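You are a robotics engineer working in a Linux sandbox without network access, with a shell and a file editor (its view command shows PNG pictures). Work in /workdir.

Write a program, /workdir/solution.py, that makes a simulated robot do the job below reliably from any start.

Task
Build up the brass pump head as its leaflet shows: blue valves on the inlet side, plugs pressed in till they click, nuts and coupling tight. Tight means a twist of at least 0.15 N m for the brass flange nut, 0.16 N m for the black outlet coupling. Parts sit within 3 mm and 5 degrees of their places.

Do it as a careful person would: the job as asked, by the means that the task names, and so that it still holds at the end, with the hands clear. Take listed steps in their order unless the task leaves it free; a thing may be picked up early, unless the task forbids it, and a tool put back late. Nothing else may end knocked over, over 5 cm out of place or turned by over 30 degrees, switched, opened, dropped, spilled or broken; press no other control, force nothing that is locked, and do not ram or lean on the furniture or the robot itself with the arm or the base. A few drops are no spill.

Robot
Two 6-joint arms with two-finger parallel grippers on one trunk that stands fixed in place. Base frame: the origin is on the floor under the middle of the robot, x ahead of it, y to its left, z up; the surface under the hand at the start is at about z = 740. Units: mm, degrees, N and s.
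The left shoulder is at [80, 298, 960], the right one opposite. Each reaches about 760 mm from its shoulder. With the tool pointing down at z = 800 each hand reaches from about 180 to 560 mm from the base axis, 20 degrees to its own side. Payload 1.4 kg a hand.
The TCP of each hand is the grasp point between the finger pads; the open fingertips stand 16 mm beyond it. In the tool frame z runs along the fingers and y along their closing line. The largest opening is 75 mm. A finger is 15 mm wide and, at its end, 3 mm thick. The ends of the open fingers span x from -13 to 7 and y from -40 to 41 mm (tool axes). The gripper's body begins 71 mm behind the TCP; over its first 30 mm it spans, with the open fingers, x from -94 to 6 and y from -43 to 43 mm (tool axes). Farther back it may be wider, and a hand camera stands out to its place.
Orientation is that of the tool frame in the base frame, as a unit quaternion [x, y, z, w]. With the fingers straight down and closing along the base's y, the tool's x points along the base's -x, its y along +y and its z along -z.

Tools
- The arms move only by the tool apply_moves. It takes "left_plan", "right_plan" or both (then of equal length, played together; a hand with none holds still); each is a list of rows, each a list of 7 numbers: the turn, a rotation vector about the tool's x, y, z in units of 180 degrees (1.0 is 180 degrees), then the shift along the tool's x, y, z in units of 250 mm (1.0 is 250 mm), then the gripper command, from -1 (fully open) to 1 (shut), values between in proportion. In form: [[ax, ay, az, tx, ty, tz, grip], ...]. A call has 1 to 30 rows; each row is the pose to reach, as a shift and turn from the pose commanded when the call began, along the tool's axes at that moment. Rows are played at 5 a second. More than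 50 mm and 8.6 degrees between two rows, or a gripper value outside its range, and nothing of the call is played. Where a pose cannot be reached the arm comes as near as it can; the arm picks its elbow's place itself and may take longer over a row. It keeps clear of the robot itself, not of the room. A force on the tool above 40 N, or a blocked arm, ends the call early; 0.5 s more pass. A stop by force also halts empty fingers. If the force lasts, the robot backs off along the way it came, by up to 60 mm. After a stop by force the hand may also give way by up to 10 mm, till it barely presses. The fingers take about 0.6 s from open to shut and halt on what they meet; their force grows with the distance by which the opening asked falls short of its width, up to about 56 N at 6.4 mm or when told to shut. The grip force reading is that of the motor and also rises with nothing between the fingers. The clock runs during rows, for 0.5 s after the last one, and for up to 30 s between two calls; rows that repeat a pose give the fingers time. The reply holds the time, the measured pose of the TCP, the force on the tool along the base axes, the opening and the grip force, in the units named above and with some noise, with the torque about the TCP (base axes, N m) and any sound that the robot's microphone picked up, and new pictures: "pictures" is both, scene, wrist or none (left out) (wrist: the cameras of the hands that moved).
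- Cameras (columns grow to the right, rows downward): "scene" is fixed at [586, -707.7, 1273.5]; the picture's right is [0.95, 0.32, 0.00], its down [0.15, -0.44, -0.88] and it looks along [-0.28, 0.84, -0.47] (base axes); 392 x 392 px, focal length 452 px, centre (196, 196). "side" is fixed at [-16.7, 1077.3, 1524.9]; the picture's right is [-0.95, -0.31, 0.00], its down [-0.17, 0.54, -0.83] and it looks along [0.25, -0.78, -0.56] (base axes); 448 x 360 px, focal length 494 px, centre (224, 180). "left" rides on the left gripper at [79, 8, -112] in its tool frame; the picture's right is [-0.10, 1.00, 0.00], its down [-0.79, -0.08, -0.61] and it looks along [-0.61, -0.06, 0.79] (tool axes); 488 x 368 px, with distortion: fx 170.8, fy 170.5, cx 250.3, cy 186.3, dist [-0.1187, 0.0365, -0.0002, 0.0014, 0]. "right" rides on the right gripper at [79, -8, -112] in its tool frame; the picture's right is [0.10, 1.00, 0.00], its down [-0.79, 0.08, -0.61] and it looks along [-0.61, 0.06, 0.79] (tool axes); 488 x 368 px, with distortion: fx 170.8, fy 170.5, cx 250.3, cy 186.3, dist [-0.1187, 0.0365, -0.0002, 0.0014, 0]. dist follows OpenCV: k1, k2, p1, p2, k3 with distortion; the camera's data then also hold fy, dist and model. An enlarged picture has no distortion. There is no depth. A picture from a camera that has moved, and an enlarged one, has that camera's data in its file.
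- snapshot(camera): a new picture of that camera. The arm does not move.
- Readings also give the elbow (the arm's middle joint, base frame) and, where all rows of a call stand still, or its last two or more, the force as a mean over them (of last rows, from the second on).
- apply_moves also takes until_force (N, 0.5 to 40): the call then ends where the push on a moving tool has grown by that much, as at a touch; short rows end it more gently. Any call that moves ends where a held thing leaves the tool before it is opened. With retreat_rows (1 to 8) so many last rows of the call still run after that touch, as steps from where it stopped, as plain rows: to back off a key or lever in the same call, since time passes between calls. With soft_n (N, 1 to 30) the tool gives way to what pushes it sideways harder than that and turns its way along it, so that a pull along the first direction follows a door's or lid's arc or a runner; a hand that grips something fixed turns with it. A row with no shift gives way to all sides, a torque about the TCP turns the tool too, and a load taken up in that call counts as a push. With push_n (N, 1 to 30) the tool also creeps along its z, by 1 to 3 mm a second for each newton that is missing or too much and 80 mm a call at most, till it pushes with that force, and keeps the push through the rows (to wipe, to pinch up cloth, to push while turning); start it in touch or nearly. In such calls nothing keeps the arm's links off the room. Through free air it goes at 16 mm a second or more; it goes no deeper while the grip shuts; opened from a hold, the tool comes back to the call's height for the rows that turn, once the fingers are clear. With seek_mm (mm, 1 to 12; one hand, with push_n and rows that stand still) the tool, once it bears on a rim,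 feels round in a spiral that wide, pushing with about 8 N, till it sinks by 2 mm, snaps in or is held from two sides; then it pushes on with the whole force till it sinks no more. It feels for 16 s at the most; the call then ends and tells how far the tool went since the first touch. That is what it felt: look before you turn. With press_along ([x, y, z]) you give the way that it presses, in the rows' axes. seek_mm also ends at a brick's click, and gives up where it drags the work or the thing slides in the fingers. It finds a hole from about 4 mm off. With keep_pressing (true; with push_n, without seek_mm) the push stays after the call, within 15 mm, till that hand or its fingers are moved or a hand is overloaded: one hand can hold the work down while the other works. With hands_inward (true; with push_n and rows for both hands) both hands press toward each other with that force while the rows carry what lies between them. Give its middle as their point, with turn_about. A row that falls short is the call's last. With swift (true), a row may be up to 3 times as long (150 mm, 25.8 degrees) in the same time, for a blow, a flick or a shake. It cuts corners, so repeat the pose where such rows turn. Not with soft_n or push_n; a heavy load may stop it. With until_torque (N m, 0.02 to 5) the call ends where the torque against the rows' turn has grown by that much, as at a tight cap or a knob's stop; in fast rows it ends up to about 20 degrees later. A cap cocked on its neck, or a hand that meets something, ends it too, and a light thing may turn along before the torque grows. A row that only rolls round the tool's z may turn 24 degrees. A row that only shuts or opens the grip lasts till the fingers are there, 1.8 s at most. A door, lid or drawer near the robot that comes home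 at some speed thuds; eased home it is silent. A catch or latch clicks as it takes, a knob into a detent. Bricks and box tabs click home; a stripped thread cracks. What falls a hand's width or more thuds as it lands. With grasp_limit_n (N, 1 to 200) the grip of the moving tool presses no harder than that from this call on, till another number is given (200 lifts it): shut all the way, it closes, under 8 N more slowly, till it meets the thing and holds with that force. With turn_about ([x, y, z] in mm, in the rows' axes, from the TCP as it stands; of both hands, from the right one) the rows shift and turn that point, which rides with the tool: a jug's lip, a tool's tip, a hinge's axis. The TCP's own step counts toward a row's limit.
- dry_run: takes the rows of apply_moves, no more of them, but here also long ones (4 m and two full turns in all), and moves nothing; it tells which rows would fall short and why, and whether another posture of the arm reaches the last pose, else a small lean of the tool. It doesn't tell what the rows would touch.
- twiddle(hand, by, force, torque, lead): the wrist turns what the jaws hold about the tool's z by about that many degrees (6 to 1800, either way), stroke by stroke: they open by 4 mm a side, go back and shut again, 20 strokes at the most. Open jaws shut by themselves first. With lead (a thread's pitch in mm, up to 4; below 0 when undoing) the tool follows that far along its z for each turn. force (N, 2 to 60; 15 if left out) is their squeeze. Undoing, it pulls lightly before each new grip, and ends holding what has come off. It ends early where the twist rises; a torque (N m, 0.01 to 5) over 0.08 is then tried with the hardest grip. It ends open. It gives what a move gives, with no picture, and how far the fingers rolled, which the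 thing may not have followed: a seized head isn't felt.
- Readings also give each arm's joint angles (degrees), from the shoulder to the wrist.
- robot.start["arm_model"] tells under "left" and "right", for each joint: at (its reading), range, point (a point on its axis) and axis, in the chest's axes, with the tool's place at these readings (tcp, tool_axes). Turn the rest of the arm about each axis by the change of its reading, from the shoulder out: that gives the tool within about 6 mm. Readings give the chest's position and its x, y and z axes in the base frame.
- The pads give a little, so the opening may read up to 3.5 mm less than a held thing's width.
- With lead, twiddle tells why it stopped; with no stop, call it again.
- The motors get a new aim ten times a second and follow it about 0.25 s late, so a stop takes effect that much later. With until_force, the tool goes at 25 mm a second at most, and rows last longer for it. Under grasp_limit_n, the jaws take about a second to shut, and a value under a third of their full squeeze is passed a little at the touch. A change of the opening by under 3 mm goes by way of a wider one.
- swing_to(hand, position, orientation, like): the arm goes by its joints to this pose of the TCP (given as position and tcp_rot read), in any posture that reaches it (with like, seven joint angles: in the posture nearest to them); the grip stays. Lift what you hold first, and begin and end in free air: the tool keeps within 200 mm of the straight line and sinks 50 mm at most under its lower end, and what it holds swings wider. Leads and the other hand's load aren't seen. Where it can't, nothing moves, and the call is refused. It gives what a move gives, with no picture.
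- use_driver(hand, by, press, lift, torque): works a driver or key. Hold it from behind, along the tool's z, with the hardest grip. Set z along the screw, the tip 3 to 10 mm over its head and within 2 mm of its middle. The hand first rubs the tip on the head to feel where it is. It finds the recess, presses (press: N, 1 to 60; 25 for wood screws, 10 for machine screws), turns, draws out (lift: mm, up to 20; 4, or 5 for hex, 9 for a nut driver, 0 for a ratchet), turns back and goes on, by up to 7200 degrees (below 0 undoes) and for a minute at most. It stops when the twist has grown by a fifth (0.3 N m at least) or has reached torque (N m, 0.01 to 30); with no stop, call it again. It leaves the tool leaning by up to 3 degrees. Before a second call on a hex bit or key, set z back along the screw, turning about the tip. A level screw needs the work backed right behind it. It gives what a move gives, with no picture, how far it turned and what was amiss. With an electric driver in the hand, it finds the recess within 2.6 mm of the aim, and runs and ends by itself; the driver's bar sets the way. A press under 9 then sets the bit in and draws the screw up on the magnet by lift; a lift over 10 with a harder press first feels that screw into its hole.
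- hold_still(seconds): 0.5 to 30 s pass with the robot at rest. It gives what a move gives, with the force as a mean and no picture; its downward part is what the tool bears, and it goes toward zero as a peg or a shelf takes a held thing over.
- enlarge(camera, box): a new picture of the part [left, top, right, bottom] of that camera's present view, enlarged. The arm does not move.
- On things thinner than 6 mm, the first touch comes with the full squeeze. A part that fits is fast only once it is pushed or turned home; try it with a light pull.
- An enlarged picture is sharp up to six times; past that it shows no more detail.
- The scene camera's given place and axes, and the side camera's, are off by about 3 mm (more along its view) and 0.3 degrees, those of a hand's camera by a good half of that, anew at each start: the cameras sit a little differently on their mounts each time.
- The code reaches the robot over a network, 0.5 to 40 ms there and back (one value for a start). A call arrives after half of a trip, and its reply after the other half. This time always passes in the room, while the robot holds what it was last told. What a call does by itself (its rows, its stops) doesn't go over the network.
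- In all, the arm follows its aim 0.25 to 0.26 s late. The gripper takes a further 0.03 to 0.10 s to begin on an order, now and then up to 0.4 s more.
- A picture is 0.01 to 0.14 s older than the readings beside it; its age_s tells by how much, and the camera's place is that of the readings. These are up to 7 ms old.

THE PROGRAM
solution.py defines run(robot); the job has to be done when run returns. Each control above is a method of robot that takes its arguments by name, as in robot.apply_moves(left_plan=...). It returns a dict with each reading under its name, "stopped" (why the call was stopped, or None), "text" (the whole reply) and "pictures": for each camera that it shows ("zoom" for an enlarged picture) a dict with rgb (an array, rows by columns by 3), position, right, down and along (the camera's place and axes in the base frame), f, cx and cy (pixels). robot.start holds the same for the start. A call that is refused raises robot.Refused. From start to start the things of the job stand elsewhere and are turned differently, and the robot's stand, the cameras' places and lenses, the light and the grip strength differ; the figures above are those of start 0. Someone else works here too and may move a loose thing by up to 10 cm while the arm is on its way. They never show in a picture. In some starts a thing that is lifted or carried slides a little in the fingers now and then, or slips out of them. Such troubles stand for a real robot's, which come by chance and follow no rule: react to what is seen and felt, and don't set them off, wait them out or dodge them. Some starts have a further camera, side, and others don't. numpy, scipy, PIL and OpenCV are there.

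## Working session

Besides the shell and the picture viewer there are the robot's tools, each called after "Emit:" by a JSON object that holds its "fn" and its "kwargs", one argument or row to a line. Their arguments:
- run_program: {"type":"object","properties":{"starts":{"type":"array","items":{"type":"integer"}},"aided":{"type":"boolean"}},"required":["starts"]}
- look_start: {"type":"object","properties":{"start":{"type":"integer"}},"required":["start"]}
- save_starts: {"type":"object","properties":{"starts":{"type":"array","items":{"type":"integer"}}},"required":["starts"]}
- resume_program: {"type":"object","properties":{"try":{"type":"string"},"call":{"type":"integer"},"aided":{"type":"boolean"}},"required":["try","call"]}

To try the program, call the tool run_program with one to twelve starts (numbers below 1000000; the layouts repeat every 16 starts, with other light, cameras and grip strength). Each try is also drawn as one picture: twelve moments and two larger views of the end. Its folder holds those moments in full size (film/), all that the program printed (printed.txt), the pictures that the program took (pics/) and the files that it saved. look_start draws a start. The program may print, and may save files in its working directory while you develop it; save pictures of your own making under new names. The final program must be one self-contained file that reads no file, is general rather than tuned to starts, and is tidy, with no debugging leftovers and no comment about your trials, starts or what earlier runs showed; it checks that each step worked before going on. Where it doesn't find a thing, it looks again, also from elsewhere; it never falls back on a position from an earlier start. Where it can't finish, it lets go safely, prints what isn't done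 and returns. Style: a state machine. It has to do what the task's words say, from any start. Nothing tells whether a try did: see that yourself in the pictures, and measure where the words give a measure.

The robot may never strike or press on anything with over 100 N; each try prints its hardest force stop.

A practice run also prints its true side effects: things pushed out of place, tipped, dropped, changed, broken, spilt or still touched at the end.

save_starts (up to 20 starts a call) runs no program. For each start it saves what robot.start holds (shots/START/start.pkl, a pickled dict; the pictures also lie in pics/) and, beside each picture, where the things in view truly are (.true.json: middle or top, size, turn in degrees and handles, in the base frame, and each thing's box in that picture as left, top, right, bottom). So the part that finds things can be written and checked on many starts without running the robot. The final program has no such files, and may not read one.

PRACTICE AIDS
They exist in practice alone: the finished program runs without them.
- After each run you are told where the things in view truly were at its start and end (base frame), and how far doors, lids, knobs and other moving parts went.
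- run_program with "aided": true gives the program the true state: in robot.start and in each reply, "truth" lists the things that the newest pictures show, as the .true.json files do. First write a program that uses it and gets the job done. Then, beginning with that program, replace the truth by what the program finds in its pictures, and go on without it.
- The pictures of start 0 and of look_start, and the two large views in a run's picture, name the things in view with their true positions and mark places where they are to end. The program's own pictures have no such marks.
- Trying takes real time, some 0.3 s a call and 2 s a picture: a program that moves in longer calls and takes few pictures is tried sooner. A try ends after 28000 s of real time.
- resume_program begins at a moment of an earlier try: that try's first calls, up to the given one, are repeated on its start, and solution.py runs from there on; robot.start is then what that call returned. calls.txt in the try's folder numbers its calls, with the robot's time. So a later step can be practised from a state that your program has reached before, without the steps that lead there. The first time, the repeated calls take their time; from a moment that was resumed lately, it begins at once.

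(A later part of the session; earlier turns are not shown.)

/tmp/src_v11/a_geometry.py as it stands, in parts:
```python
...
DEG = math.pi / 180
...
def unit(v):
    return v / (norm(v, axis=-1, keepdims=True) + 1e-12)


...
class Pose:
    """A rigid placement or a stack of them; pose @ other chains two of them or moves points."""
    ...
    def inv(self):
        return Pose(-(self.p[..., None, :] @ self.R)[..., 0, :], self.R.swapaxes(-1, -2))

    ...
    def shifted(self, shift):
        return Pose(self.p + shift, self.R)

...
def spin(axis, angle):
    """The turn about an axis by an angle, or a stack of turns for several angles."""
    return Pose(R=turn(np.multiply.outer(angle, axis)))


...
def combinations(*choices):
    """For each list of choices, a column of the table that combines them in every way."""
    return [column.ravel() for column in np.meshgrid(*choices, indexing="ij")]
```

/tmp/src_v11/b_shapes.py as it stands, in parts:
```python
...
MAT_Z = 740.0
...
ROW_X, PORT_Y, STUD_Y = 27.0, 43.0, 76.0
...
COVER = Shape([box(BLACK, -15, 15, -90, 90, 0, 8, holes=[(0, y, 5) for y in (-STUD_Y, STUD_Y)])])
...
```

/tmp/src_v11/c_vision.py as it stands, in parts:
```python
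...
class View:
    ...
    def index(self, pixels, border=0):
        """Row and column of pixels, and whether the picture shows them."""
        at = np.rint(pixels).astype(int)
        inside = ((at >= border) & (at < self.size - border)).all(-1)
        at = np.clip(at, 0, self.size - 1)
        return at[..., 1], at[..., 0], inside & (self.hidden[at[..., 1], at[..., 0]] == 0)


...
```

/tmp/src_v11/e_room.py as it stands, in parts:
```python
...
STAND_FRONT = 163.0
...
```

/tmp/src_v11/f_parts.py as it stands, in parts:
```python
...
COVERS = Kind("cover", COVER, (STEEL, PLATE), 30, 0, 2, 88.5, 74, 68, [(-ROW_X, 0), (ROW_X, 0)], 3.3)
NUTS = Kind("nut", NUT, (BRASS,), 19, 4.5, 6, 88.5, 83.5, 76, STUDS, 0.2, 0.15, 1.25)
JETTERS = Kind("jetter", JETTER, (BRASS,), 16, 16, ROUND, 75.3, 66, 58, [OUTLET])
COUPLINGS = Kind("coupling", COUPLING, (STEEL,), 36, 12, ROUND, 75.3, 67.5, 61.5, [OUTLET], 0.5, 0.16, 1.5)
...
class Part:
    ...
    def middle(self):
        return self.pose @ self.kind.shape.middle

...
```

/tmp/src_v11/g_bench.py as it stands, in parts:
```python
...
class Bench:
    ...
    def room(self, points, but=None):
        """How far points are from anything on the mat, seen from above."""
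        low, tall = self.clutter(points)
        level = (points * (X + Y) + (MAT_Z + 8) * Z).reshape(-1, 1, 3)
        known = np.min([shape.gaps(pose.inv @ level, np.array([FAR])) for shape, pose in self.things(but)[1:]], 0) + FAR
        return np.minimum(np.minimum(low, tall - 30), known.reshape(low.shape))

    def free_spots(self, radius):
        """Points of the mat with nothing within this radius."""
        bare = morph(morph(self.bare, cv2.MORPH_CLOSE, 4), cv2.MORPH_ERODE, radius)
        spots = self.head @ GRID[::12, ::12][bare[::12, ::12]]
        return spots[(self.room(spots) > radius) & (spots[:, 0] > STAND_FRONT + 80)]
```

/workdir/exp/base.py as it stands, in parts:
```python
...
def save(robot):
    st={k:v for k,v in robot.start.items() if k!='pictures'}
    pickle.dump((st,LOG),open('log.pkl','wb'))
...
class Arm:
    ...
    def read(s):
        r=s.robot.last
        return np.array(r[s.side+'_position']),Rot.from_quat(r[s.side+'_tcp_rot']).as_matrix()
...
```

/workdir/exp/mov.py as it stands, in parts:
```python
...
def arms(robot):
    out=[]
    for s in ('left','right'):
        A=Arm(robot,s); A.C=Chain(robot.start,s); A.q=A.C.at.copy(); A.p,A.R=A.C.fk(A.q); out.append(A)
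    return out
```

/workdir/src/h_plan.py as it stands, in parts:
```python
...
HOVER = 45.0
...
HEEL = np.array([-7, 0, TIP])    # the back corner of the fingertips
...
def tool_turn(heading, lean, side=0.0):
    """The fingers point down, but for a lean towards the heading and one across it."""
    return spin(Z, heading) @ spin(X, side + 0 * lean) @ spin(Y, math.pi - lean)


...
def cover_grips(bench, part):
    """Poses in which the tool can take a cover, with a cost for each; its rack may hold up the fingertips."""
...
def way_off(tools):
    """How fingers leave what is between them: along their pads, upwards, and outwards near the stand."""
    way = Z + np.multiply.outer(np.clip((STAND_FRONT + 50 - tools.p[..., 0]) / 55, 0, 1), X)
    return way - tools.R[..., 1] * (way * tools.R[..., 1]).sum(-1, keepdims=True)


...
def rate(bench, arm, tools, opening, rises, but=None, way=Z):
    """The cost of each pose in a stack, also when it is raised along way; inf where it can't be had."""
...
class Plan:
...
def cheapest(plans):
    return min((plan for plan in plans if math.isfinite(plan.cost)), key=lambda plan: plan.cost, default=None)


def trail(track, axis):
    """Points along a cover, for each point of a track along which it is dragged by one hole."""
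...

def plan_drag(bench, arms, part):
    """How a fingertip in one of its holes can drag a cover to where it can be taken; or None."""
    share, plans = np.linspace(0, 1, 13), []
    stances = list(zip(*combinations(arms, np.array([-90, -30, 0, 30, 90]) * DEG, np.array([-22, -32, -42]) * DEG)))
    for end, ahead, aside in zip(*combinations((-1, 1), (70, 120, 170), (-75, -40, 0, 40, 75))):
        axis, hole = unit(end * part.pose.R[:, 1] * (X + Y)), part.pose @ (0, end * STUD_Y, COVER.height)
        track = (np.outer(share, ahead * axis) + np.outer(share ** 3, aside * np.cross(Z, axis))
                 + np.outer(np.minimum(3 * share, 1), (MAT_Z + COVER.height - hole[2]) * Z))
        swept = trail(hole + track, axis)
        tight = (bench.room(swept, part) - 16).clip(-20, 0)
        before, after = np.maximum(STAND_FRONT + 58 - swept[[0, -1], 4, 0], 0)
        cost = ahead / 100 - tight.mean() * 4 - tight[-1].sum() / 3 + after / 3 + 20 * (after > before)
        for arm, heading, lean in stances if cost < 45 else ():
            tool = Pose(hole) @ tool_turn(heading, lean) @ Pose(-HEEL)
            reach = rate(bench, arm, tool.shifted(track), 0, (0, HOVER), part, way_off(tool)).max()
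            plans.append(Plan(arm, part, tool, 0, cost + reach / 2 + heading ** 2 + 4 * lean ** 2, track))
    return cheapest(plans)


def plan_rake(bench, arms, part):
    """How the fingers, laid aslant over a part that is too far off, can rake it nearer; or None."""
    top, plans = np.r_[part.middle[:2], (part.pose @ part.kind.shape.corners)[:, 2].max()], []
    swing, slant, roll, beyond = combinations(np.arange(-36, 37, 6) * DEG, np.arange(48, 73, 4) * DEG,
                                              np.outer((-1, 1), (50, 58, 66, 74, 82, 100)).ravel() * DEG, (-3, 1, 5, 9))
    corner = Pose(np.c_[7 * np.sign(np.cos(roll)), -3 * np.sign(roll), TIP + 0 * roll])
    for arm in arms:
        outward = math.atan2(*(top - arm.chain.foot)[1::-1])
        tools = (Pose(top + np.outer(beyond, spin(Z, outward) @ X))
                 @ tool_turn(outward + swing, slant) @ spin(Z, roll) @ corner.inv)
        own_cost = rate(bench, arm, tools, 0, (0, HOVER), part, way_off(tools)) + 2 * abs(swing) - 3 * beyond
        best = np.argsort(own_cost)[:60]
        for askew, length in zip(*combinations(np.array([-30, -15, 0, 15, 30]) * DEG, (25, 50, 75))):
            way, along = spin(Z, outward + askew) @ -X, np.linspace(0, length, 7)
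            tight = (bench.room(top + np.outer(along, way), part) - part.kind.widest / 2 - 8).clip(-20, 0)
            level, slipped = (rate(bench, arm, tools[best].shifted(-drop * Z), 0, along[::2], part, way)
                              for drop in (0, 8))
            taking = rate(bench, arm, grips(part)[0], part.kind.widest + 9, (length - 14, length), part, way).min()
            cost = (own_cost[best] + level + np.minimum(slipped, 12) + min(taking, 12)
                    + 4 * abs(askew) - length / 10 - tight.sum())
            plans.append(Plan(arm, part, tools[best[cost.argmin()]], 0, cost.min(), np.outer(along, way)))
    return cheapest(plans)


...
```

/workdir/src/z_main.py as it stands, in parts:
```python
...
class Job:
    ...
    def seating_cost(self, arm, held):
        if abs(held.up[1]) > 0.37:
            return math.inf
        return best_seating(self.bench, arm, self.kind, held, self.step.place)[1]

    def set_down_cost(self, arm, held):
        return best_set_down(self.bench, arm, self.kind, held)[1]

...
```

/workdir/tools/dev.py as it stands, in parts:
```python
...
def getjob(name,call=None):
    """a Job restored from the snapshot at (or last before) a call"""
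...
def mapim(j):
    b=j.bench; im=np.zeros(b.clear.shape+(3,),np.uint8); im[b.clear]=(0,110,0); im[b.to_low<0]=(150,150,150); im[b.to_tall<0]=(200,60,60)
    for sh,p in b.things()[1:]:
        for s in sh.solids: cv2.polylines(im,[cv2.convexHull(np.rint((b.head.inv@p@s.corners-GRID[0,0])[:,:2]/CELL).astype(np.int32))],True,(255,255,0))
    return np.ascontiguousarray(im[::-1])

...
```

Emit:
{"fn": "run_program", "kwargs": {
  "starts": [191,175,127,111,173,92,124,126],
  "aided": true
}}

```text
start 191: the program ran to its end; ended at 114 s after 81 calls; force stops 0; side effects: ph cover0 is still touched; picture: runs/038_start191/film.png
truly, at the start (base frame, mm): blue check valve middle [454.0, 222.0, 755.0], turned 20.0 degrees; blue check valve middle [496.0, 140.0, 755.0], turned -171.0 degrees; blue check valve middle [275.0, 159.0, 755.0], turned 153.0 degrees; black valve cover middle [192.0, -155.0, 754.0], turned -78.0 degrees; red check valve middle [281.0, 221.0, 755.0], turned -55.0 degrees; red check valve middle [513.0, -39.0, 755.0], turned -163.0 degrees; red check valve middle [214.0, 7.0, 755.0], turned -90.0 degrees; black valve cover middle [282.0, -142.0, 756.0], turned -81.0 degrees; large jetter middle [284.0, -402.0, 753.0], turned -13.0 degrees; valve plug middle [292.0, 87.0, 750.0], turned -118.0 degrees; valve plug middle [590.0, 112.0, 750.0], turned -152.0 degrees; valve plug middle [348.0, 55.0, 750.0], turned 162.0 degrees; brass flange nut middle [462.0, -369.0, 747.0], turned -4.0 degrees; brass flange nut middle [205.0, -422.0, 747.0], turned -39.0 degrees; valve plug middle [522.0, -90.0, 750.0], turned -51.0 degrees; valve plug middle [279.0, 19.0, 750.0], turned 151.0 degrees
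truly, at the end (base frame, mm): blue check valve middle [454.0, 222.0, 755.0], turned 20.0 degrees; blue check valve middle [496.0, 140.0, 755.0], turned -171.0 degrees; blue check valve middle [275.0, 159.0, 755.0], turned 153.0 degrees; black valve cover middle [204.0, -157.0, 794.0], turned -75.0 degrees; red check valve middle [281.0, 221.0, 755.0], turned -55.0 degrees; red check valve middle [513.0, -39.0, 755.0], turned -163.0 degrees; red check valve middle [214.0, 7.0, 755.0], turned -90.0 degrees; black valve cover middle [282.0, -142.0, 756.0], turned -81.0 degrees; large jetter middle [284.0, -402.0, 753.0], turned -13.0 degrees; valve plug middle [292.0, 87.0, 750.0], turned -118.0 degrees; valve plug middle [590.0, 112.0, 750.0], turned -152.0 degrees; valve plug middle [348.0, 55.0, 750.0], turned 162.0 degrees; brass flange nut middle [462.0, -369.0, 747.0], turned -4.0 degrees; brass flange nut middle [205.0, -422.0, 747.0], turned -39.0 degrees; valve plug middle [522.0, -90.0, 750.0], turned -51.0 degrees; valve plug middle [279.0, 19.0, 750.0], turned 151.0 degrees
got it
calls 81 sim 114 real 268 cpu 62

start 175: the program ran to its end; ended at 109 s after 83 calls; force stops 0; side effects: ph cover0 is still touched; picture: runs/038_start175/film.png
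truly, at the start (base frame, mm): blue check valve middle [454.0, 222.0, 755.0], turned 20.0 degrees; blue check valve middle [496.0, 140.0, 755.0], turned -171.0 degrees; blue check valve middle [275.0, 159.0, 755.0], turned 153.0 degrees; black valve cover middle [192.0, -155.0, 754.0], turned -78.0 degrees; red check valve middle [281.0, 221.0, 755.0], turned -55.0 degrees; red check valve middle [513.0, -39.0, 755.0], turned -163.0 degrees; red check valve middle [214.0, 7.0, 755.0], turned -90.0 degrees; black valve cover middle [282.0, -142.0, 756.0], turned -81.0 degrees; large jetter middle [284.0, -402.0, 753.0], turned -13.0 degrees; valve plug middle [292.0, 87.0, 750.0], turned -118.0 degrees; valve plug middle [590.0, 112.0, 750.0], turned -152.0 degrees; valve plug middle [348.0, 55.0, 750.0], turned 162.0 degrees; brass flange nut middle [462.0, -369.0, 747.0], turned -4.0 degrees; brass flange nut middle [205.0, -422.0, 747.0], turned -39.0 degrees; valve plug middle [522.0, -90.0, 750.0], turned -51.0 degrees; valve plug middle [279.0, 19.0, 750.0], turned 151.0 degrees
truly, at the end (base frame, mm): blue check valve middle [454.0, 222.0, 755.0], turned 20.0 degrees; blue check valve middle [496.0, 140.0, 755.0], turned -171.0 degrees; blue check valve middle [275.0, 159.0, 755.0], turned 153.0 degrees; black valve cover middle [205.0, -154.0, 793.0], turned -76.0 degrees; red check valve middle [281.0, 221.0, 755.0], turned -55.0 degrees; red check valve middle [513.0, -39.0, 755.0], turned -163.0 degrees; red check valve middle [214.0, 7.0, 755.0], turned -90.0 degrees; black valve cover middle [282.0, -142.0, 756.0], turned -81.0 degrees; large jetter middle [284.0, -402.0, 753.0], turned -13.0 degrees; valve plug middle [292.0, 87.0, 750.0],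 turned -118.0 degrees; valve plug middle [590.0, 112.0, 750.0], turned -152.0 degrees; valve plug middle [348.0, 55.0, 750.0], turned 162.0 degrees; brass flange nut middle [462.0, -369.0, 747.0], turned -4.0 degrees; brass flange nut middle [205.0, -422.0, 747.0], turned -39.0 degrees; valve plug middle [522.0, -90.0, 750.0], turned -51.0 degrees; valve plug middle [279.0, 19.0, 750.0], turned 151.0 degrees
got it
calls 83 sim 109 real 255 cpu 60

start 127: the program ran to its end; ended at 153 s after 94 calls; force stops 0; side effects: ph cover0 is still touched; picture: runs/038_start127/film.png
truly, at the start (base frame, mm): blue check valve middle [454.0, 222.0, 755.0], turned 20.0 degrees; blue check valve middle [496.0, 140.0, 755.0], turned -171.0 degrees; blue check valve middle [275.0, 159.0, 755.0], turned 153.0 degrees; black valve cover middle [192.0, -155.0, 754.0], turned -78.0 degrees; red check valve middle [281.0, 221.0, 755.0], turned -55.0 degrees; red check valve middle [513.0, -39.0, 755.0], turned -163.0 degrees; red check valve middle [214.0, 7.0, 755.0], turned -90.0 degrees; black valve cover middle [282.0, -142.0, 756.0], turned -81.0 degrees; large jetter middle [284.0, -402.0, 753.0], turned -13.0 degrees; valve plug middle [292.0, 87.0, 750.0], turned -118.0 degrees; valve plug middle [590.0, 112.0, 750.0], turned -152.0 degrees; valve plug middle [348.0, 55.0, 750.0], turned 162.0 degrees; brass flange nut middle [462.0, -369.0, 747.0], turned -4.0 degrees; brass flange nut middle [205.0, -422.0, 747.0], turned -39.0 degrees; valve plug middle [522.0, -90.0, 750.0], turned -51.0 degrees; valve plug middle [279.0, 19.0, 750.0], turned 151.0 degrees
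truly, at the end (base frame, mm): blue check valve middle [454.0, 222.0, 755.0], turned 20.0 degrees; blue check valve middle [496.0, 140.0, 755.0], turned -171.0 degrees; blue check valve middle [275.0, 159.0, 755.0], turned 153.0 degrees; black valve cover middle [227.0, -251.0, 794.0], turned -70.0 degrees; red check valve middle [281.0, 221.0, 755.0], turned -55.0 degrees; red check valve middle [513.0, -39.0, 755.0], turned -163.0 degrees; red check valve middle [214.0, 7.0, 755.0], turned -90.0 degrees; black valve cover middle [282.0, -142.0, 756.0], turned -81.0 degrees; large jetter middle [284.0, -402.0, 753.0], turned -13.0 degrees; valve plug middle [292.0, 87.0, 750.0], turned -118.0 degrees; valve plug middle [590.0, 112.0, 750.0], turned -152.0 degrees; valve plug middle [348.0, 55.0, 750.0], turned 162.0 degrees; brass flange nut middle [462.0, -369.0, 747.0], turned -4.0 degrees; brass flange nut middle [205.0, -422.0, 747.0], turned -39.0 degrees; valve plug middle [522.0, -90.0, 750.0], turned -51.0 degrees; valve plug middle [279.0, 19.0, 750.0], turned 151.0 degrees
got it
calls 94 sim 153 real 310 cpu 72

start 111: the program ran to its end; ended at 110 s after 84 calls; force stops 0; side effects: ph cover0 is still touched; picture: runs/038_start111/film.png
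truly, at the start (base frame, mm): blue check valve middle [454.0, 222.0, 755.0], turned 20.0 degrees; blue check valve middle [496.0, 140.0, 755.0], turned -171.0 degrees; blue check valve middle [275.0, 159.0, 755.0], turned 153.0 degrees; black valve cover middle [192.0, -155.0, 754.0], turned -78.0 degrees; red check valve middle [281.0, 221.0, 755.0], turned -55.0 degrees; red check valve middle [513.0, -40.0, 755.0], turned -163.0 degrees; red check valve middle [214.0, 7.0, 755.0], turned -90.0 degrees; black valve cover middle [282.0, -142.0, 756.0], turned -81.0 degrees; large jetter middle [284.0, -403.0, 753.0], turned -13.0 degrees; valve plug middle [292.0, 87.0, 750.0], turned -118.0 degrees; valve plug middle [590.0, 112.0, 750.0], turned -152.0 degrees; valve plug middle [348.0, 55.0, 750.0], turned 162.0 degrees; brass flange nut middle [462.0, -369.0, 747.0], turned -4.0 degrees; brass flange nut middle [205.0, -422.0, 747.0], turned -39.0 degrees; valve plug middle [522.0, -90.0, 750.0], turned -51.0 degrees; valve plug middle [279.0, 19.0, 750.0], turned 151.0 degrees
truly, at the end (base frame, mm): blue check valve middle [454.0, 222.0, 755.0], turned 20.0 degrees; blue check valve middle [496.0, 140.0, 755.0], turned -171.0 degrees; blue check valve middle [275.0, 159.0, 755.0], turned 153.0 degrees; black valve cover middle [202.0, -156.0, 797.0], turned -78.0 degrees; red check valve middle [281.0, 221.0, 755.0], turned -55.0 degrees; red check valve middle [513.0, -40.0, 755.0], turned -163.0 degrees; red check valve middle [214.0, 7.0, 755.0], turned -90.0 degrees; black valve cover middle [282.0, -142.0, 756.0], turned -81.0 degrees; large jetter middle [284.0, -403.0, 753.0], turned -13.0 degrees; valve plug middle [292.0, 87.0, 750.0],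 turned -118.0 degrees; valve plug middle [590.0, 112.0, 750.0], turned -152.0 degrees; valve plug middle [348.0, 55.0, 750.0], turned 162.0 degrees; brass flange nut middle [462.0, -369.0, 747.0], turned -4.0 degrees; brass flange nut middle [205.0, -422.0, 747.0], turned -39.0 degrees; valve plug middle [522.0, -90.0, 750.0], turned -51.0 degrees; valve plug middle [279.0, 19.0, 750.0], turned 151.0 degrees
got it
calls 84 sim 110 real 265 cpu 62

start 173: the program ran to its end; ended at 103 s after 76 calls; force stops 0; side effects: ph cover0 is still touched; picture: runs/038_start173/film.png
truly, at the start (base frame, mm): blue check valve middle [435.0, 230.0, 755.0], turned 12.0 degrees; blue check valve middle [518.0, 3.0, 755.0], turned 116.0 degrees; blue check valve middle [228.0, 119.0, 755.0], turned 119.0 degrees; black valve cover middle [202.0, -111.0, 756.0], turned -97.0 degrees; red check valve middle [389.0, 46.0, 755.0], turned -43.0 degrees; red check valve middle [280.0, 40.0, 755.0], turned 178.0 degrees; red check valve middle [175.0, 162.0, 755.0], turned 42.0 degrees; black valve cover middle [285.0, -141.0, 756.0], turned -95.0 degrees; large jetter middle [373.0, -365.0, 753.0], turned 82.0 degrees; valve plug middle [300.0, 132.0, 750.0], turned 84.0 degrees; valve plug middle [489.0, -120.0, 750.0], turned 29.0 degrees; valve plug middle [339.0, 80.0, 750.0], turned 71.0 degrees; brass flange nut middle [531.0, -206.0, 747.0], turned -22.0 degrees; brass flange nut middle [455.0, -352.0, 747.0], turned 78.0 degrees; valve plug middle [492.0, 55.0, 750.0], turned -77.0 degrees; valve plug middle [431.0, 122.0, 750.0], turned 145.0 degrees
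truly, at the end (base frame, mm): blue check valve middle [435.0, 230.0, 755.0], turned 12.0 degrees; blue check valve middle [518.0, 3.0, 755.0], turned 116.0 degrees; blue check valve middle [228.0, 119.0, 755.0], turned 119.0 degrees; black valve cover middle [214.0, -113.0, 797.0], turned -97.0 degrees; red check valve middle [389.0, 46.0, 755.0], turned -43.0 degrees; red check valve middle [280.0, 40.0, 755.0], turned 178.0 degrees; red check valve middle [175.0, 162.0, 755.0], turned 42.0 degrees; black valve cover middle [285.0, -141.0, 756.0], turned -95.0 degrees; large jetter middle [373.0, -365.0, 753.0], turned 82.0 degrees; valve plug middle [300.0, 132.0, 750.0], turned 84.0 degrees; valve plug middle [489.0, -120.0, 750.0], turned 29.0 degrees; valve plug middle [339.0, 80.0, 750.0], turned 71.0 degrees; brass flange nut middle [531.0, -206.0, 747.0], turned -22.0 degrees; brass flange nut middle [455.0, -352.0, 747.0], turned 78.0 degrees; valve plug middle [492.0, 55.0, 750.0], turned -77.0 degrees; valve plug middle [431.0, 122.0, 750.0], turned 145.0 degrees
got it
calls 76 sim 103 real 224 cpu 50

start 92: the program ran to its end; ended at 333 s after 166 calls; force stops 0; side effects: none; picture: runs/038_start92/film.png
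truly, at the start (base frame, mm): blue check valve middle [488.0, 357.0, 755.0], turned -152.0 degrees; blue check valve middle [272.0, 191.0, 755.0], turned 48.0 degrees; blue check valve middle [324.0, 363.0, 755.0], turned 128.0 degrees; black valve cover middle [173.0, 48.0, 744.0], turned -91.0 degrees; red check valve middle [573.0, 415.0, 755.0], turned 171.0 degrees; red check valve middle [343.0, 230.0, 755.0], turned 78.0 degrees; red check valve middle [238.0, 418.0, 755.0], turned -170.0 degrees; black valve cover middle [286.0, 55.0, 756.0], turned -94.0 degrees; large jetter middle [386.0, -124.0, 753.0], turned -58.0 degrees; valve plug middle [296.0, 260.0, 750.0], turned 94.0 degrees; valve plug middle [221.0, 204.0, 750.0], turned 77.0 degrees; valve plug middle [174.0, 289.0, 750.0], turned 23.0 degrees; brass flange nut middle [506.0, 27.0, 747.0], turned 66.0 degrees; brass flange nut middle [276.0, -238.0, 747.0], turned 136.0 degrees; valve plug middle [634.0, 281.0, 750.0], turned 33.0 degrees; valve plug middle [510.0, 88.0, 750.0], turned 138.0 degrees
truly, at the end (base frame, mm): blue check valve middle [488.0, 357.0, 755.0], turned -152.0 degrees; blue check valve middle [272.0, 191.0, 755.0], turned 48.0 degrees; blue check valve middle [324.0, 363.0, 755.0], turned 128.0 degrees; black valve cover middle [173.0, 48.0, 744.0], turned -91.0 degrees; red check valve middle [573.0, 415.0, 755.0], turned 171.0 degrees; red check valve middle [343.0, 230.0, 755.0], turned 78.0 degrees; red check valve middle [238.0, 418.0, 755.0], turned -170.0 degrees; black valve cover middle [286.0, 55.0, 756.0], turned -94.0 degrees; large jetter middle [386.0, -124.0, 753.0], turned -58.0 degrees; valve plug middle [296.0, 260.0, 750.0], turned 94.0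 degrees; valve plug middle [221.0, 204.0, 750.0], turned 77.0 degrees; valve plug middle [174.0, 289.0, 750.0], turned 23.0 degrees; brass flange nut middle [506.0, 27.0, 747.0], turned 66.0 degrees; brass flange nut middle [276.0, -238.0, 747.0], turned 136.0 degrees; valve plug middle [634.0, 281.0, 750.0], turned 33.0 degrees; valve plug middle [510.0, 88.0, 750.0], turned 138.0 degrees
HOOK: the right arm didn't get there
HOOK: the right arm didn't get there
HOOK: the right arm didn't get there
HOOK: the right arm didn't get there
HOOK: the right arm didn't get there
HOOK: the right arm didn't get there
Not done: 2 x cover
FINISH: the right arm didn't get there
calls 165 sim 333 real 540 cpu 151

start 124: the program ran to its end; ended at 347 s after 179 calls; force stops 0; side effects: none; picture: runs/038_start124/film.png
truly, at the start (base frame, mm): blue check valve middle [488.0, 357.0, 755.0], turned -152.0 degrees; blue check valve middle [272.0, 191.0, 755.0], turned 48.0 degrees; blue check valve middle [324.0, 363.0, 755.0], turned 128.0 degrees; black valve cover middle [173.0, 49.0, 744.0], turned -91.0 degrees; red check valve middle [572.0, 415.0, 755.0], turned 171.0 degrees; red check valve middle [343.0, 230.0, 755.0], turned 78.0 degrees; red check valve middle [238.0, 418.0, 755.0], turned -170.0 degrees; black valve cover middle [286.0, 55.0, 756.0], turned -94.0 degrees; large jetter middle [386.0, -124.0, 753.0], turned -58.0 degrees; valve plug middle [296.0, 260.0, 750.0], turned 94.0 degrees; valve plug middle [221.0, 204.0, 750.0], turned 77.0 degrees; valve plug middle [174.0, 289.0, 750.0], turned 23.0 degrees; brass flange nut middle [506.0, 27.0, 747.0], turned 66.0 degrees; brass flange nut middle [276.0, -238.0, 747.0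], turned 136.0 degrees; valve plug middle [634.0, 282.0, 750.0], turned 33.0 degrees; valve plug middle [510.0, 88.0, 750.0], turned 138.0 degrees
truly, at the end (base frame, mm): blue check valve middle [488.0, 357.0, 755.0], turned -152.0 degrees; blue check valve middle [272.0, 191.0, 755.0], turned 48.0 degrees; blue check valve middle [324.0, 363.0, 755.0], turned 128.0 degrees; black valve cover middle [224.0, -89.0, 744.0], turned -84.0 degrees; red check valve middle [572.0, 415.0, 755.0], turned 171.0 degrees; red check valve middle [343.0, 230.0, 755.0], turned 78.0 degrees; red check valve middle [238.0, 418.0, 755.0], turned -170.0 degrees; black valve cover middle [286.0, 55.0, 756.0], turned -94.0 degrees; large jetter middle [386.0, -124.0, 753.0], turned -58.0 degrees; valve plug middle [296.0, 260.0, 750.0], turned 94.0 degrees; valve plug middle [221.0, 204.0, 750.0], turned 77.0 degrees; valve plug middle [174.0, 289.0, 750.0], turned 23.0 degrees; brass flange nut middle [506.0, 27.0, 747.0], turned 66.0 degrees; brass flange nut middle [276.0, -238.0, 747.0], turned 136.0 degrees; valve plug middle [634.0, 282.0, 750.0], turned 33.0 degrees; valve plug middle [510.0, 88.0, 750.0], turned 138.0 degrees
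Not done: 2 x cover
calls 179 sim 347 real 579 cpu 153

start 126: the program ran to its end; ended at 338 s after 167 calls; force stops 0; side effects: ph cover0 is still touched; picture: runs/038_start126/film.png
truly, at the start (base frame, mm): blue check valve middle [280.0, 353.0, 755.0], turned -80.0 degrees; blue check valve middle [377.0, 219.0, 755.0], turned 89.0 degrees; blue check valve middle [406.0, 372.0, 755.0], turned -47.0 degrees; black valve cover middle [189.0, 28.0, 751.0], turned -90.0 degrees; red check valve middle [204.0, 236.0, 755.0], turned -70.0 degrees; red check valve middle [470.0, 290.0, 755.0], turned 66.0 degrees; red check valve middle [575.0, 171.0, 755.0], turned -96.0 degrees; black valve cover middle [279.0, 14.0, 756.0], turned -78.0 degrees; large jetter middle [331.0, -265.0, 753.0], turned 16.0 degrees; valve plug middle [196.0, 296.0, 750.0], turned 178.0 degrees; valve plug middle [544.0, 309.0, 750.0], turned 95.0 degrees; valve plug middle [255.0, 191.0, 750.0], turned 71.0 degrees; brass flange nut middle [323.0, 217.0, 747.0], turned 59.0 degrees; brass flange nut middle [481.0, -217.0, 747.0], turned -85.0 degrees; valve plug middle [457.0, 360.0, 750.0], turned 44.0 degrees; valve plug middle [273.0, 282.0, 750.0], turned 17.0 degrees
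truly, at the end (base frame, mm): blue check valve middle [280.0, 353.0, 755.0], turned -80.0 degrees; blue check valve middle [377.0, 219.0, 755.0], turned 89.0 degrees; blue check valve middle [406.0, 372.0, 755.0], turned -47.0 degrees; black valve cover middle [196.0, 309.0, 768.0], turned -98.0 degrees; red check valve middle [182.0, 245.0, 755.0], turned -54.0 degrees; red check valve middle [470.0, 290.0, 755.0], turned 66.0 degrees; red check valve middle [575.0, 171.0, 755.0], turned -96.0 degrees; black valve cover middle [279.0, 14.0, 756.0], turned -78.0 degrees; large jetter middle [331.0, -265.0, 753.0], turned 16.0 degrees; valve plug middle [192.0, 300.0, 750.0], turned -171.0 degrees; valve plug middle [544.0, 309.0, 750.0], turned 95.0 degrees; valve plug middle [255.0, 191.0, 750.0], turned 71.0 degrees; brass flange nut middle [323.0, 217.0, 747.0], turned 59.0 degrees; brass flange nut middle [481.0, -217.0, 747.0], turned -85.0 degrees; valve plug middle [457.0, 360.0, 750.0], turned 44.0 degrees; valve plug middle [273.0, 282.0, 750.0], turned 17.0 degrees
Not done: 2 x cover
FINISH: the left arm didn't get there
calls 166 sim 338 real 589 cpu 162
```

```bash
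cd /workdir && sed -n '/CHOOSE/,$p' runs/038_start92/notes.txt | grep -v "plan None" | head -16 | cut -c1-250;  for s in 124 126; do echo == $s; sed -n '/CHOOSE/,$p' runs/038_start$s/notes.txt | grep -h "dragplan\|landed\|dragged\|MISHAP\|down \|SURVEY\|identify cover\|>>"  | awk '/dragplan/{p=$0;next}/identify/{i=$0;next}{if(i)print i;if(p)print p;p="";i="";print}' | cut -c1-130; done
```

```text
[65 74s] CHOOSE cover (-27.0, 0)
[65 74s]   dragplan right 7.87 [53. 40. 111. 41. -18. 51.] [165.49 -31.63 747.43] [71.83 -171.36 0.57]
[65 74s] APPROACH
[69 91s]   identify cover 0.69 [170.4 41.1 755.9] tilt 6 heading 0
[69 91s]   dragplan right 5.04 [52. 37. 111. 45. -18. 50.] [171.29 -34.29 766.18] [76.55 -169.31 -18.18]
[71 106s] HOOK
[72 106s]   identify cover 0.67 [165.5 46. 744.5] tilt 0 heading -1
[72 106s]   dragplan right 8.24 [53. 40. 111. 41. -18. 51.] [164.28 -30.03 748.1] [72.15 -171.23 -0.1]
[74 114s]    >> apply_moves right hand out of reach, approached as far as the arm can: row 17 (row 17: the arm would meet the robot's body; short by 5.0 mm and 0.0 degrees)
[75 114s]   landed [5.4 1.07 11.63]
[76 117s]    >> apply_moves right hand out of reach, approached as far as the arm can: row 10 (row 10: the arm would meet the robot's body; short by 7.0 mm and 0.0 degrees)
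[77 118s] MISHAP the right arm didn't get there
[77 118s] RECOVER
[78 119s]    >> apply_moves right hand out of reach, approached as far as the arm can: row 3 (row 3: the arm would meet the robot's body; short by 4.0 mm and 0.0 degrees)
[79 120s] SEARCH
[83 128s] CHOOSE cover (-27.0, 0)
== 124
[72 106s]   identify cover 0.62 [168.8 48.2 743.8] tilt 1 heading -1
[72 106s]   dragplan right 7.27 [53. 41. 111. 41. -18. 51.] [167.33 -27.83 747.13] [71.73 -171.41 0.87]
[74 115s]   landed [2.02 0.14 4.55]
[75 119s]    >> apply_moves right hand out of reach, approached as far as the arm can: row 13 (row 13: the arm would meet the robo
[76 119s]   landed [5.54 -0.17 14.36]
[78 125s]   dragged [82.58 -162.51 2.87] [71.73 -171.41 0.87] [-0.2 1.25 -0.55 1.2 0.71 -0.96] [-5.3 -0.5 2.1]
[93 157s]   identify cover 0.62 [169.2 8. 744.2] tilt 0 heading -4
[93 157s]   dragplan right 9.67 [46. 44. 112. 46. -23. 41.] [163.79 -67.82 747.9] [69.8 -75.18 0.1]
[95 166s]   landed [2.56 0.52 4.23]
[96 170s]   landed [-0.73 -0.81 1.36]
[98 175s]   dragged [57.67 -67.38 -0.6] [69.8 -75.18 0.1] [-0.51 1.98 -1. -2.82 4.02 -0.94] [-6.1 1.6 6.6]
[112 203s]   identify cover 0.73 [197.4 -57.8 743.3] tilt 0 heading 15
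[112 203s]   dragplan right 3.90 [34. 37. 119. 42. -12. 32.] [217.08 -131.21 747.47] [18.14 -67.61 0.53]
[114 212s]   landed [3. 0.69 4.72]
[115 217s]   landed [-1.05 -0.3 1.65]
[117 222s]   dragged [11.31 -54.08 -0.57] [18.14 -67.61 0.53] [-0.79 0.47 0.89 -3.9 4.87 -1.44] [1.5 5.2 4.7]
[130 248s]   identify cover 0.78 [205.8 -106.7 743.8] tilt 0 heading 12
[130 248s]   dragplan right 9.26 [25. 35. 124. 41. -9. 24.] [222.01 -180.97 748.02] [14.93 -68.39 -0.02]
[132 256s]   landed [2.46 0.91 4.24]
[133 261s]   landed [-1.47 -0.64 1.23]
[135 266s]   dragged [13.78 -55.49 -0.75] [14.93 -68.39 -0.02] [-0.62 1.29 0.29 -3.48 3.89 -1.29] [-1.1 3.7 6.5]
[150 291s]   identify cover 0.81 [215.5 -156.9 743.7] tilt 0 heading 10
[150 291s]   dragplan right 2.78 [43. 39. 115. 42. -15. 41.] [201.66 -82.18 747.64] [26.58 76.12 0.36]
[152 299s]   landed [2.55 0.74 4.83]
[153 303s]   landed [0.17 -0.47 1.43]
[155 308s]   dragged [18.13 56.3 -0.16] [26.58 76.12 0.36] [0.18 2.3 -0.88 -4.07 1.08 0.31] [-5.2 -5.9 7.4]
[169 326s]   identify cover 0.86 [224.1 -105. 743.6] tilt 0 heading 6
[172 335s]   down [0.95 1.02 0.94]
== 126
[82 133s]   identify cover 0.71 [186.8 30.6 751.2] tilt 33 heading -180
[82 133s]   dragplan left 8.52 [-50. 38. 114. 48. 7. -18.] [184.66 106.59 754.48] [40.03 69.98 -6.48]
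[84 144s]   landed [2.57 -1.87 4.01]
[85 148s]   landed [-0.42 0.07 -1.06]
[87 154s]   dragged [28.76 61. -9.28] [40.03 69.98 -6.48] [0.74 1.55 -0.47 -3.03 -2.92 1.14] [-5.7 0. 6.9]
[101 182s]   identify cover 0.67 [186.9 94.9 744.] tilt 0 heading 163
[101 182s]   dragplan left 7.68 [-20. 27. 137. 29. 17. -47.] [209.32 167.47 748.32] [20.67 66.88 -0.32]
[103 194s]   landed [2.68 -0.96 4.22]
[104 199s]   landed [-0.95 -0.02 -1.72]
[106 205s]   dragged [17.82 59.4 -3.13] [20.67 66.88 -0.32] [0.75 1.65 -0.69 -2.06 -3.42 1.19] [-4.7 -3.9 6.4]
[119 233s]   identify cover 0.49 [204. 153.2 744.1] tilt 0 heading 164
[116 220s]   dragplan left 5.80 [-49. 27. 138. 31. -14. 40.] [225.96 225.05 747.31] [19.9 67.11 0.69]
[120 238s]   landed [2.02 -2.34 3.81]
[121 244s]   landed [-0.61 1.53 -0.55]
[123 249s]   dragged [15.42 65.09 -0.95] [19.9 67.11 0.69] [0.94 0.98 0.88 -3.96 1.91 0.95] [-0.9 -6.9 9.9]
[136 278s]   identify cover 0.67 [218.2 215.8 744.1] tilt 0 heading 165
[136 278s]   dragplan left 8.26 [28. 20. 151. 19. 19. -59.] [238.29 289.05 747.83] [-6.79 126.31 0.17]
[138 288s]   landed [2.23 1.26 4.64]
[140 296s]   landed [-1.1 -0.51 -1.09]
[142 301s]   dragged [-4.11 114.68 -2.35] [-6.79 126.31 0.17] [0.68 1.36 -0.53 -2.56 -3.25 1.] [-0.6 -5.6 6.4]
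[159 313s]   identify cover 0.80 [223.6 325.3 743.6] tilt 0 heading 171
[162 333s]   down [0.64 1.52 0.49]
[166 338s]    >> apply_moves left hand out of reach, approached as far as the arm can: row 4 (row 4: the arm would meet the robot'
[166 338s]    >> refused swing_to it found no way there; nothing moved
[166 338s] MISHAP the left arm didn't get there
```

```bash
cd /workdir && python3 - <<'E'
p='src/h_plan.py'; s=open(p).read()
a=s.index('def plan_drag'); b=s.index('def plan_rake')
s=s[:a]+'''def cover_taking_cost(bench, arms, part, points):
    """The cost of the best grip on a cover, once it lies on the mat along these points."""
    along = points[0] - points[-1]
    pose = Pose(points.mean(0) * (X + Y) + MAT_Z * Z) @ spin(Z, math.atan2(-along[0], along[1]))
    tools, cost = cover_grips(bench, Part(COVERS, pose))
    tools, cost = tools[np.isfinite(cost)], cost[np.isfinite(cost)]
    return min(((cost + rate(bench, arm, tools, COVERS.width + 13, (0, HOVER), part, way_off(tools))).min()
                for arm in arms if len(cost)), default=math.inf)


def plan_drag(bench, arms, part):
    """How a fingertip in one of its holes can drag a cover to where it can be taken; or None."""
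    share, plans = np.linspace(0, 1, 13), []
    stances = list(zip(*combinations(arms, np.array([-90, -30, 0, 30, 90]) * DEG, np.array([-22, -32, -42]) * DEG)))
    for end, ahead, aside in zip(*combinations((-1, 1), (70, 120, 170), (-75, -40, 0, 40, 75))):
        axis, hole = unit(end * part.pose.R[:, 1] * (X + Y)), part.pose @ (0, end * STUD_Y, COVER.height)
        track = (np.outer(share, ahead * axis) + np.outer(share ** 3, aside * np.cross(Z, axis))
                 + np.outer(np.minimum(3 * share, 1), (MAT_Z + COVER.height - hole[2]) * Z))
        swept = trail(hole + track, axis)
        tight = (bench.room(swept, part) - 16).clip(-20, 0)
        before, after = np.maximum(STAND_FRONT + 58 - swept[[0, -1], 4, 0], 0)
        cost = ahead / 100 - tight.mean() * 4 - tight[-1].sum() / 3 + after / 3 + 20 * (after > before)
        if cost > 45:
            continue
        cost += min(cover_taking_cost(bench, arms, part, swept[-2]), 15)    # the soft arm ends a little short
        for arm, heading, lean in stances:
            tool = Pose(hole) @ tool_turn(heading, lean) @ Pose(-HEEL)
            reach = rate(bench, arm, tool.shifted(np.r_[[9 * Z - 5 * X], track]), 0, (0, HOVER), part, way_off(tool))
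            plans.append(Plan(arm, part, tool, 0, cost + reach.max() / 2 + heading ** 2 + 4 * lean ** 2, track))
    return cheapest(plans)


'''+s[b:]
open(p,'w').write(s)
E
cat > /tmp/g11.py <<'E'
from dev import *
for r,n,x,y,h in (('038_start92',72,165.5,46,-1),('038_start124',72,168.8,48.2,-1),('038_start124',93,169.2,8,-4),('038_start124',112,197.4,-57.8,15),('038_start124',130,205.8,-106.7,12),('038_start126',101,186.9,94.9,163),('038_start126',119,204,153.2,164),('038_start92',72,160,46,-1)):
    j=getjob(r,n); b=j.bench
    b.parts=[p for p in b.parts if p.kind in (COVERS,NUTS,JETTERS,COUPLINGS)]
    part=min((p for p in b.parts if p.kind is COVERS),key=lambda p:p.middle[0]); part.pose=Pose((x,y,MAT_Z))@spin(Z,h*DEG)
    t0=time.time(); p=plan_drag(b,j.arms,part)
    if p:
        hole=p.tool@HEEL; sw=trail(hole+p.track,unit((hole-part.middle)*(X+Y)))
        print(r,x,y,h,p.arm.side,round(float(p.cost),1),p.tool.R[:,2],hole.round(),p.track[-1].round(),'end',sw[-2].mean(0).round(),round(cover_taking_cost(b,j.arms,part,sw[-2]),1),round(time.time()-t0,1))
    else: print(r,x,None)
E
./py /tmp/g11.py
```

```text
038_start92 165.5 46 -1 left 9.9 [-0.46 -0.26 -0.85] [167. 122. 748.] [ 78. 169.   0.] end [200. 206. 748.] 2.6 5.8
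038_start124 168.8 48.2 -1 right 12.3 [-0.53  0.   -0.85] [167. -28. 748.] [  72. -171.    0.] end [ 198. -113.  748.] 3.9 6.2
038_start124 169.2 8 -4 left 16.1 [-0.46 -0.26 -0.85] [175.  84. 748.] [ 87. 164.   0.] end [212. 166. 748.] 1.6 6.3
038_start124 197.4 -57.8 15 right 5.8 [-0.37  0.   -0.93] [ 217. -131.  748.] [ 18. -68.   0.] end [ 214. -120.  748.] 1.9 7.4
038_start124 205.8 -106.7 12 right 11.1 [-0.37  0.   -0.93] [ 222. -181.  748.] [ 15. -68.   0.] end [ 219. -169.  748.] 1.7 5.9
038_start126 186.9 94.9 163 left 3.4 [-0.37  0.   -0.93] [209. 168. 748.] [59. 55.  0.] end [219. 154. 748.] 1.4 7.0
038_start126 204 153.2 164 left 3.3 [-0.37  0.   -0.93] [225. 226. 748.] [91. 47.  0.] end [249. 214. 748.] 1.3 7.0
038_start92 160 None
```

```bash
cd /workdir && cat > /tmp/g12.py <<'E'
from dev import *
for r,n in (('038_start124',112),('038_start124',130),('038_start124',150),('038_start126',101),('038_start126',119),('038_start126',136)):
  for strip in (0,1):
    j=getjob(r,n); b=j.bench
    if strip: b.parts=[p for p in b.parts if p.kind in (COVERS,NUTS,JETTERS,COUPLINGS)]
    part=min((p for p in b.parts if p.kind is COVERS),key=lambda p:p.middle[0])
    tools,own=cover_grips(b,part); out=[]
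    for a in j.arms:
        c=own+rate(b,a,tools,43,(0,15,HOVER),part,way_off(tools)); c2=own+rate(b,a,tools,43,(0,HOVER),part,way_off(tools)); k=c.argmin(); held=tools[k].inv@part.pose
        out.append((a.side,int(np.isfinite(c).sum()),int(np.isfinite(c2).sum()),round(float(c[k]),1),round(float(j.seating_cost(a,held)),1),round(float(j.set_down_cost(a,held)),1)))
    print(r,n,part.middle.round(),out)
E
./py /tmp/g12.py
```

```text
038_start124 112 [199. -59. 743.] [('left', 0, 0, inf, 3.1, 2.7), ('right', 0, 0, inf, inf, inf)]
038_start124 112 [199. -59. 743.] [('left', 0, 0, inf, 3.1, 2.4), ('right', 0, 0, inf, inf, inf)]
038_start124 130 [ 207. -108.  743.] [('left', 0, 0, inf, 3.1, 2.7), ('right', 4, 4, 4.7, inf, inf)]
038_start124 130 [ 207. -108.  743.] [('left', 0, 0, inf, 3.1, 2.4), ('right', 4, 4, 4.7, inf, inf)]
038_start124 150 [ 216. -158.  743.] [('left', 0, 0, inf, 3.1, 2.7), ('right', 24, 24, 3.1, inf, inf)]
038_start124 150 [ 216. -158.  743.] [('left', 0, 0, inf, 3.1, 2.4), ('right', 24, 24, 3.1, inf, inf)]
038_start126 101 [189.  94. 744.] [('left', 0, 0, inf, 4.0, 2.5), ('right', 0, 0, inf, inf, 2.2)]
038_start126 101 [189.  94. 744.] [('left', 0, 0, inf, 4.0, 2.3), ('right', 0, 0, inf, inf, 2.2)]
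038_start126 119 [204. 152. 743.] [('left', 0, 0, inf, 4.0, 2.5), ('right', 0, 0, inf, inf, 2.2)]
038_start126 119 [204. 152. 743.] [('left', 2, 2, 4.6, inf, 2.2), ('right', 0, 0, inf, inf, 2.2)]
038_start126 136 [220. 217. 743.] [('left', 0, 0, inf, 4.0, 2.5), ('right', 0, 0, inf, inf, 2.2)]
038_start126 136 [220. 217. 743.] [('left', 30, 30, 2.8, 2.3, 1.9), ('right', 0, 0, inf, inf, 2.2)]
```

```bash
cd /workdir && cat > /tmp/g13.py <<'E'
from dev import *
import dev
j=getjob('038_start124',150); b=j.bench; a=j.arms[1]
part=min((p for p in b.parts if p.kind is COVERS),key=lambda p:p.middle[0])
tools,own=cover_grips(b,part); c=own+rate(b,a,tools,43,(0,15,HOVER),part,way_off(tools)); held=tools[c.argmin()].inv@part.pose
print(held.up,b.head.p); sp=b.free_spots(43); print(len(sp)); print(sp[:,:2].round().tolist())
Image.fromarray(cv2.resize(mapim(j),None,fx=1.6,fy=1.6)).save('view/g3.png')
E
./py /tmp/g13.py
```

```text
[ 0.21 -0.01 -0.98] [402.24  80.59 740.  ]
80
[[483.0, -203.0], [507.0, -203.0], [339.0, -179.0], [290.0, -132.0], [314.0, -132.0], [266.0, -108.0], [266.0, -84.0], [482.0, 253.0], [482.0, 277.0], [506.0, 277.0], [530.0, 277.0], [554.0, 277.0], [794.0, 277.0], [338.0, 301.0], [362.0, 301.0], [386.0, 301.0], [410.0, 301.0], [458.0, 301.0], [482.0, 301.0], [506.0, 301.0], [530.0, 301.0], [554.0, 301.0], [578.0, 301.0], [722.0, 301.0], [746.0, 301.0], [770.0, 301.0], [794.0, 301.0], [266.0, 324.0], [386.0, 325.0], [410.0, 325.0], [434.0, 325.0], [554.0, 325.0], [578.0, 325.0], [698.0, 325.0], [722.0, 325.0], [746.0, 325.0], [770.0, 325.0], [794.0, 325.0], [266.0, 348.0], [386.0, 349.0], [410.0, 349.0], [554.0, 349.0], [578.0, 349.0], [602.0, 349.0], [626.0, 349.0], [650.0, 349.0], [674.0, 349.0], [698.0, 349.0], [722.0, 349.0], [746.0, 349.0], [770.0, 349.0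], [794.0, 349.0], [386.0, 373.0], [410.0, 373.0], [434.0, 373.0], [626.0, 373.0], [650.0, 373.0], [674.0, 373.0], [698.0, 373.0], [722.0, 373.0], [746.0, 373.0], [770.0, 373.0], [794.0, 373.0], [386.0, 397.0], [410.0, 397.0], [434.0, 397.0], [626.0, 397.0], [650.0, 397.0], [674.0, 397.0], [698.0, 397.0], [722.0, 397.0], [314.0, 420.0], [650.0, 421.0], [674.0, 421.0], [650.0, 445.0], [674.0, 445.0], [626.0, 469.0], [650.0, 469.0], [626.0, 493.0], [650.0, 493.0]]
```

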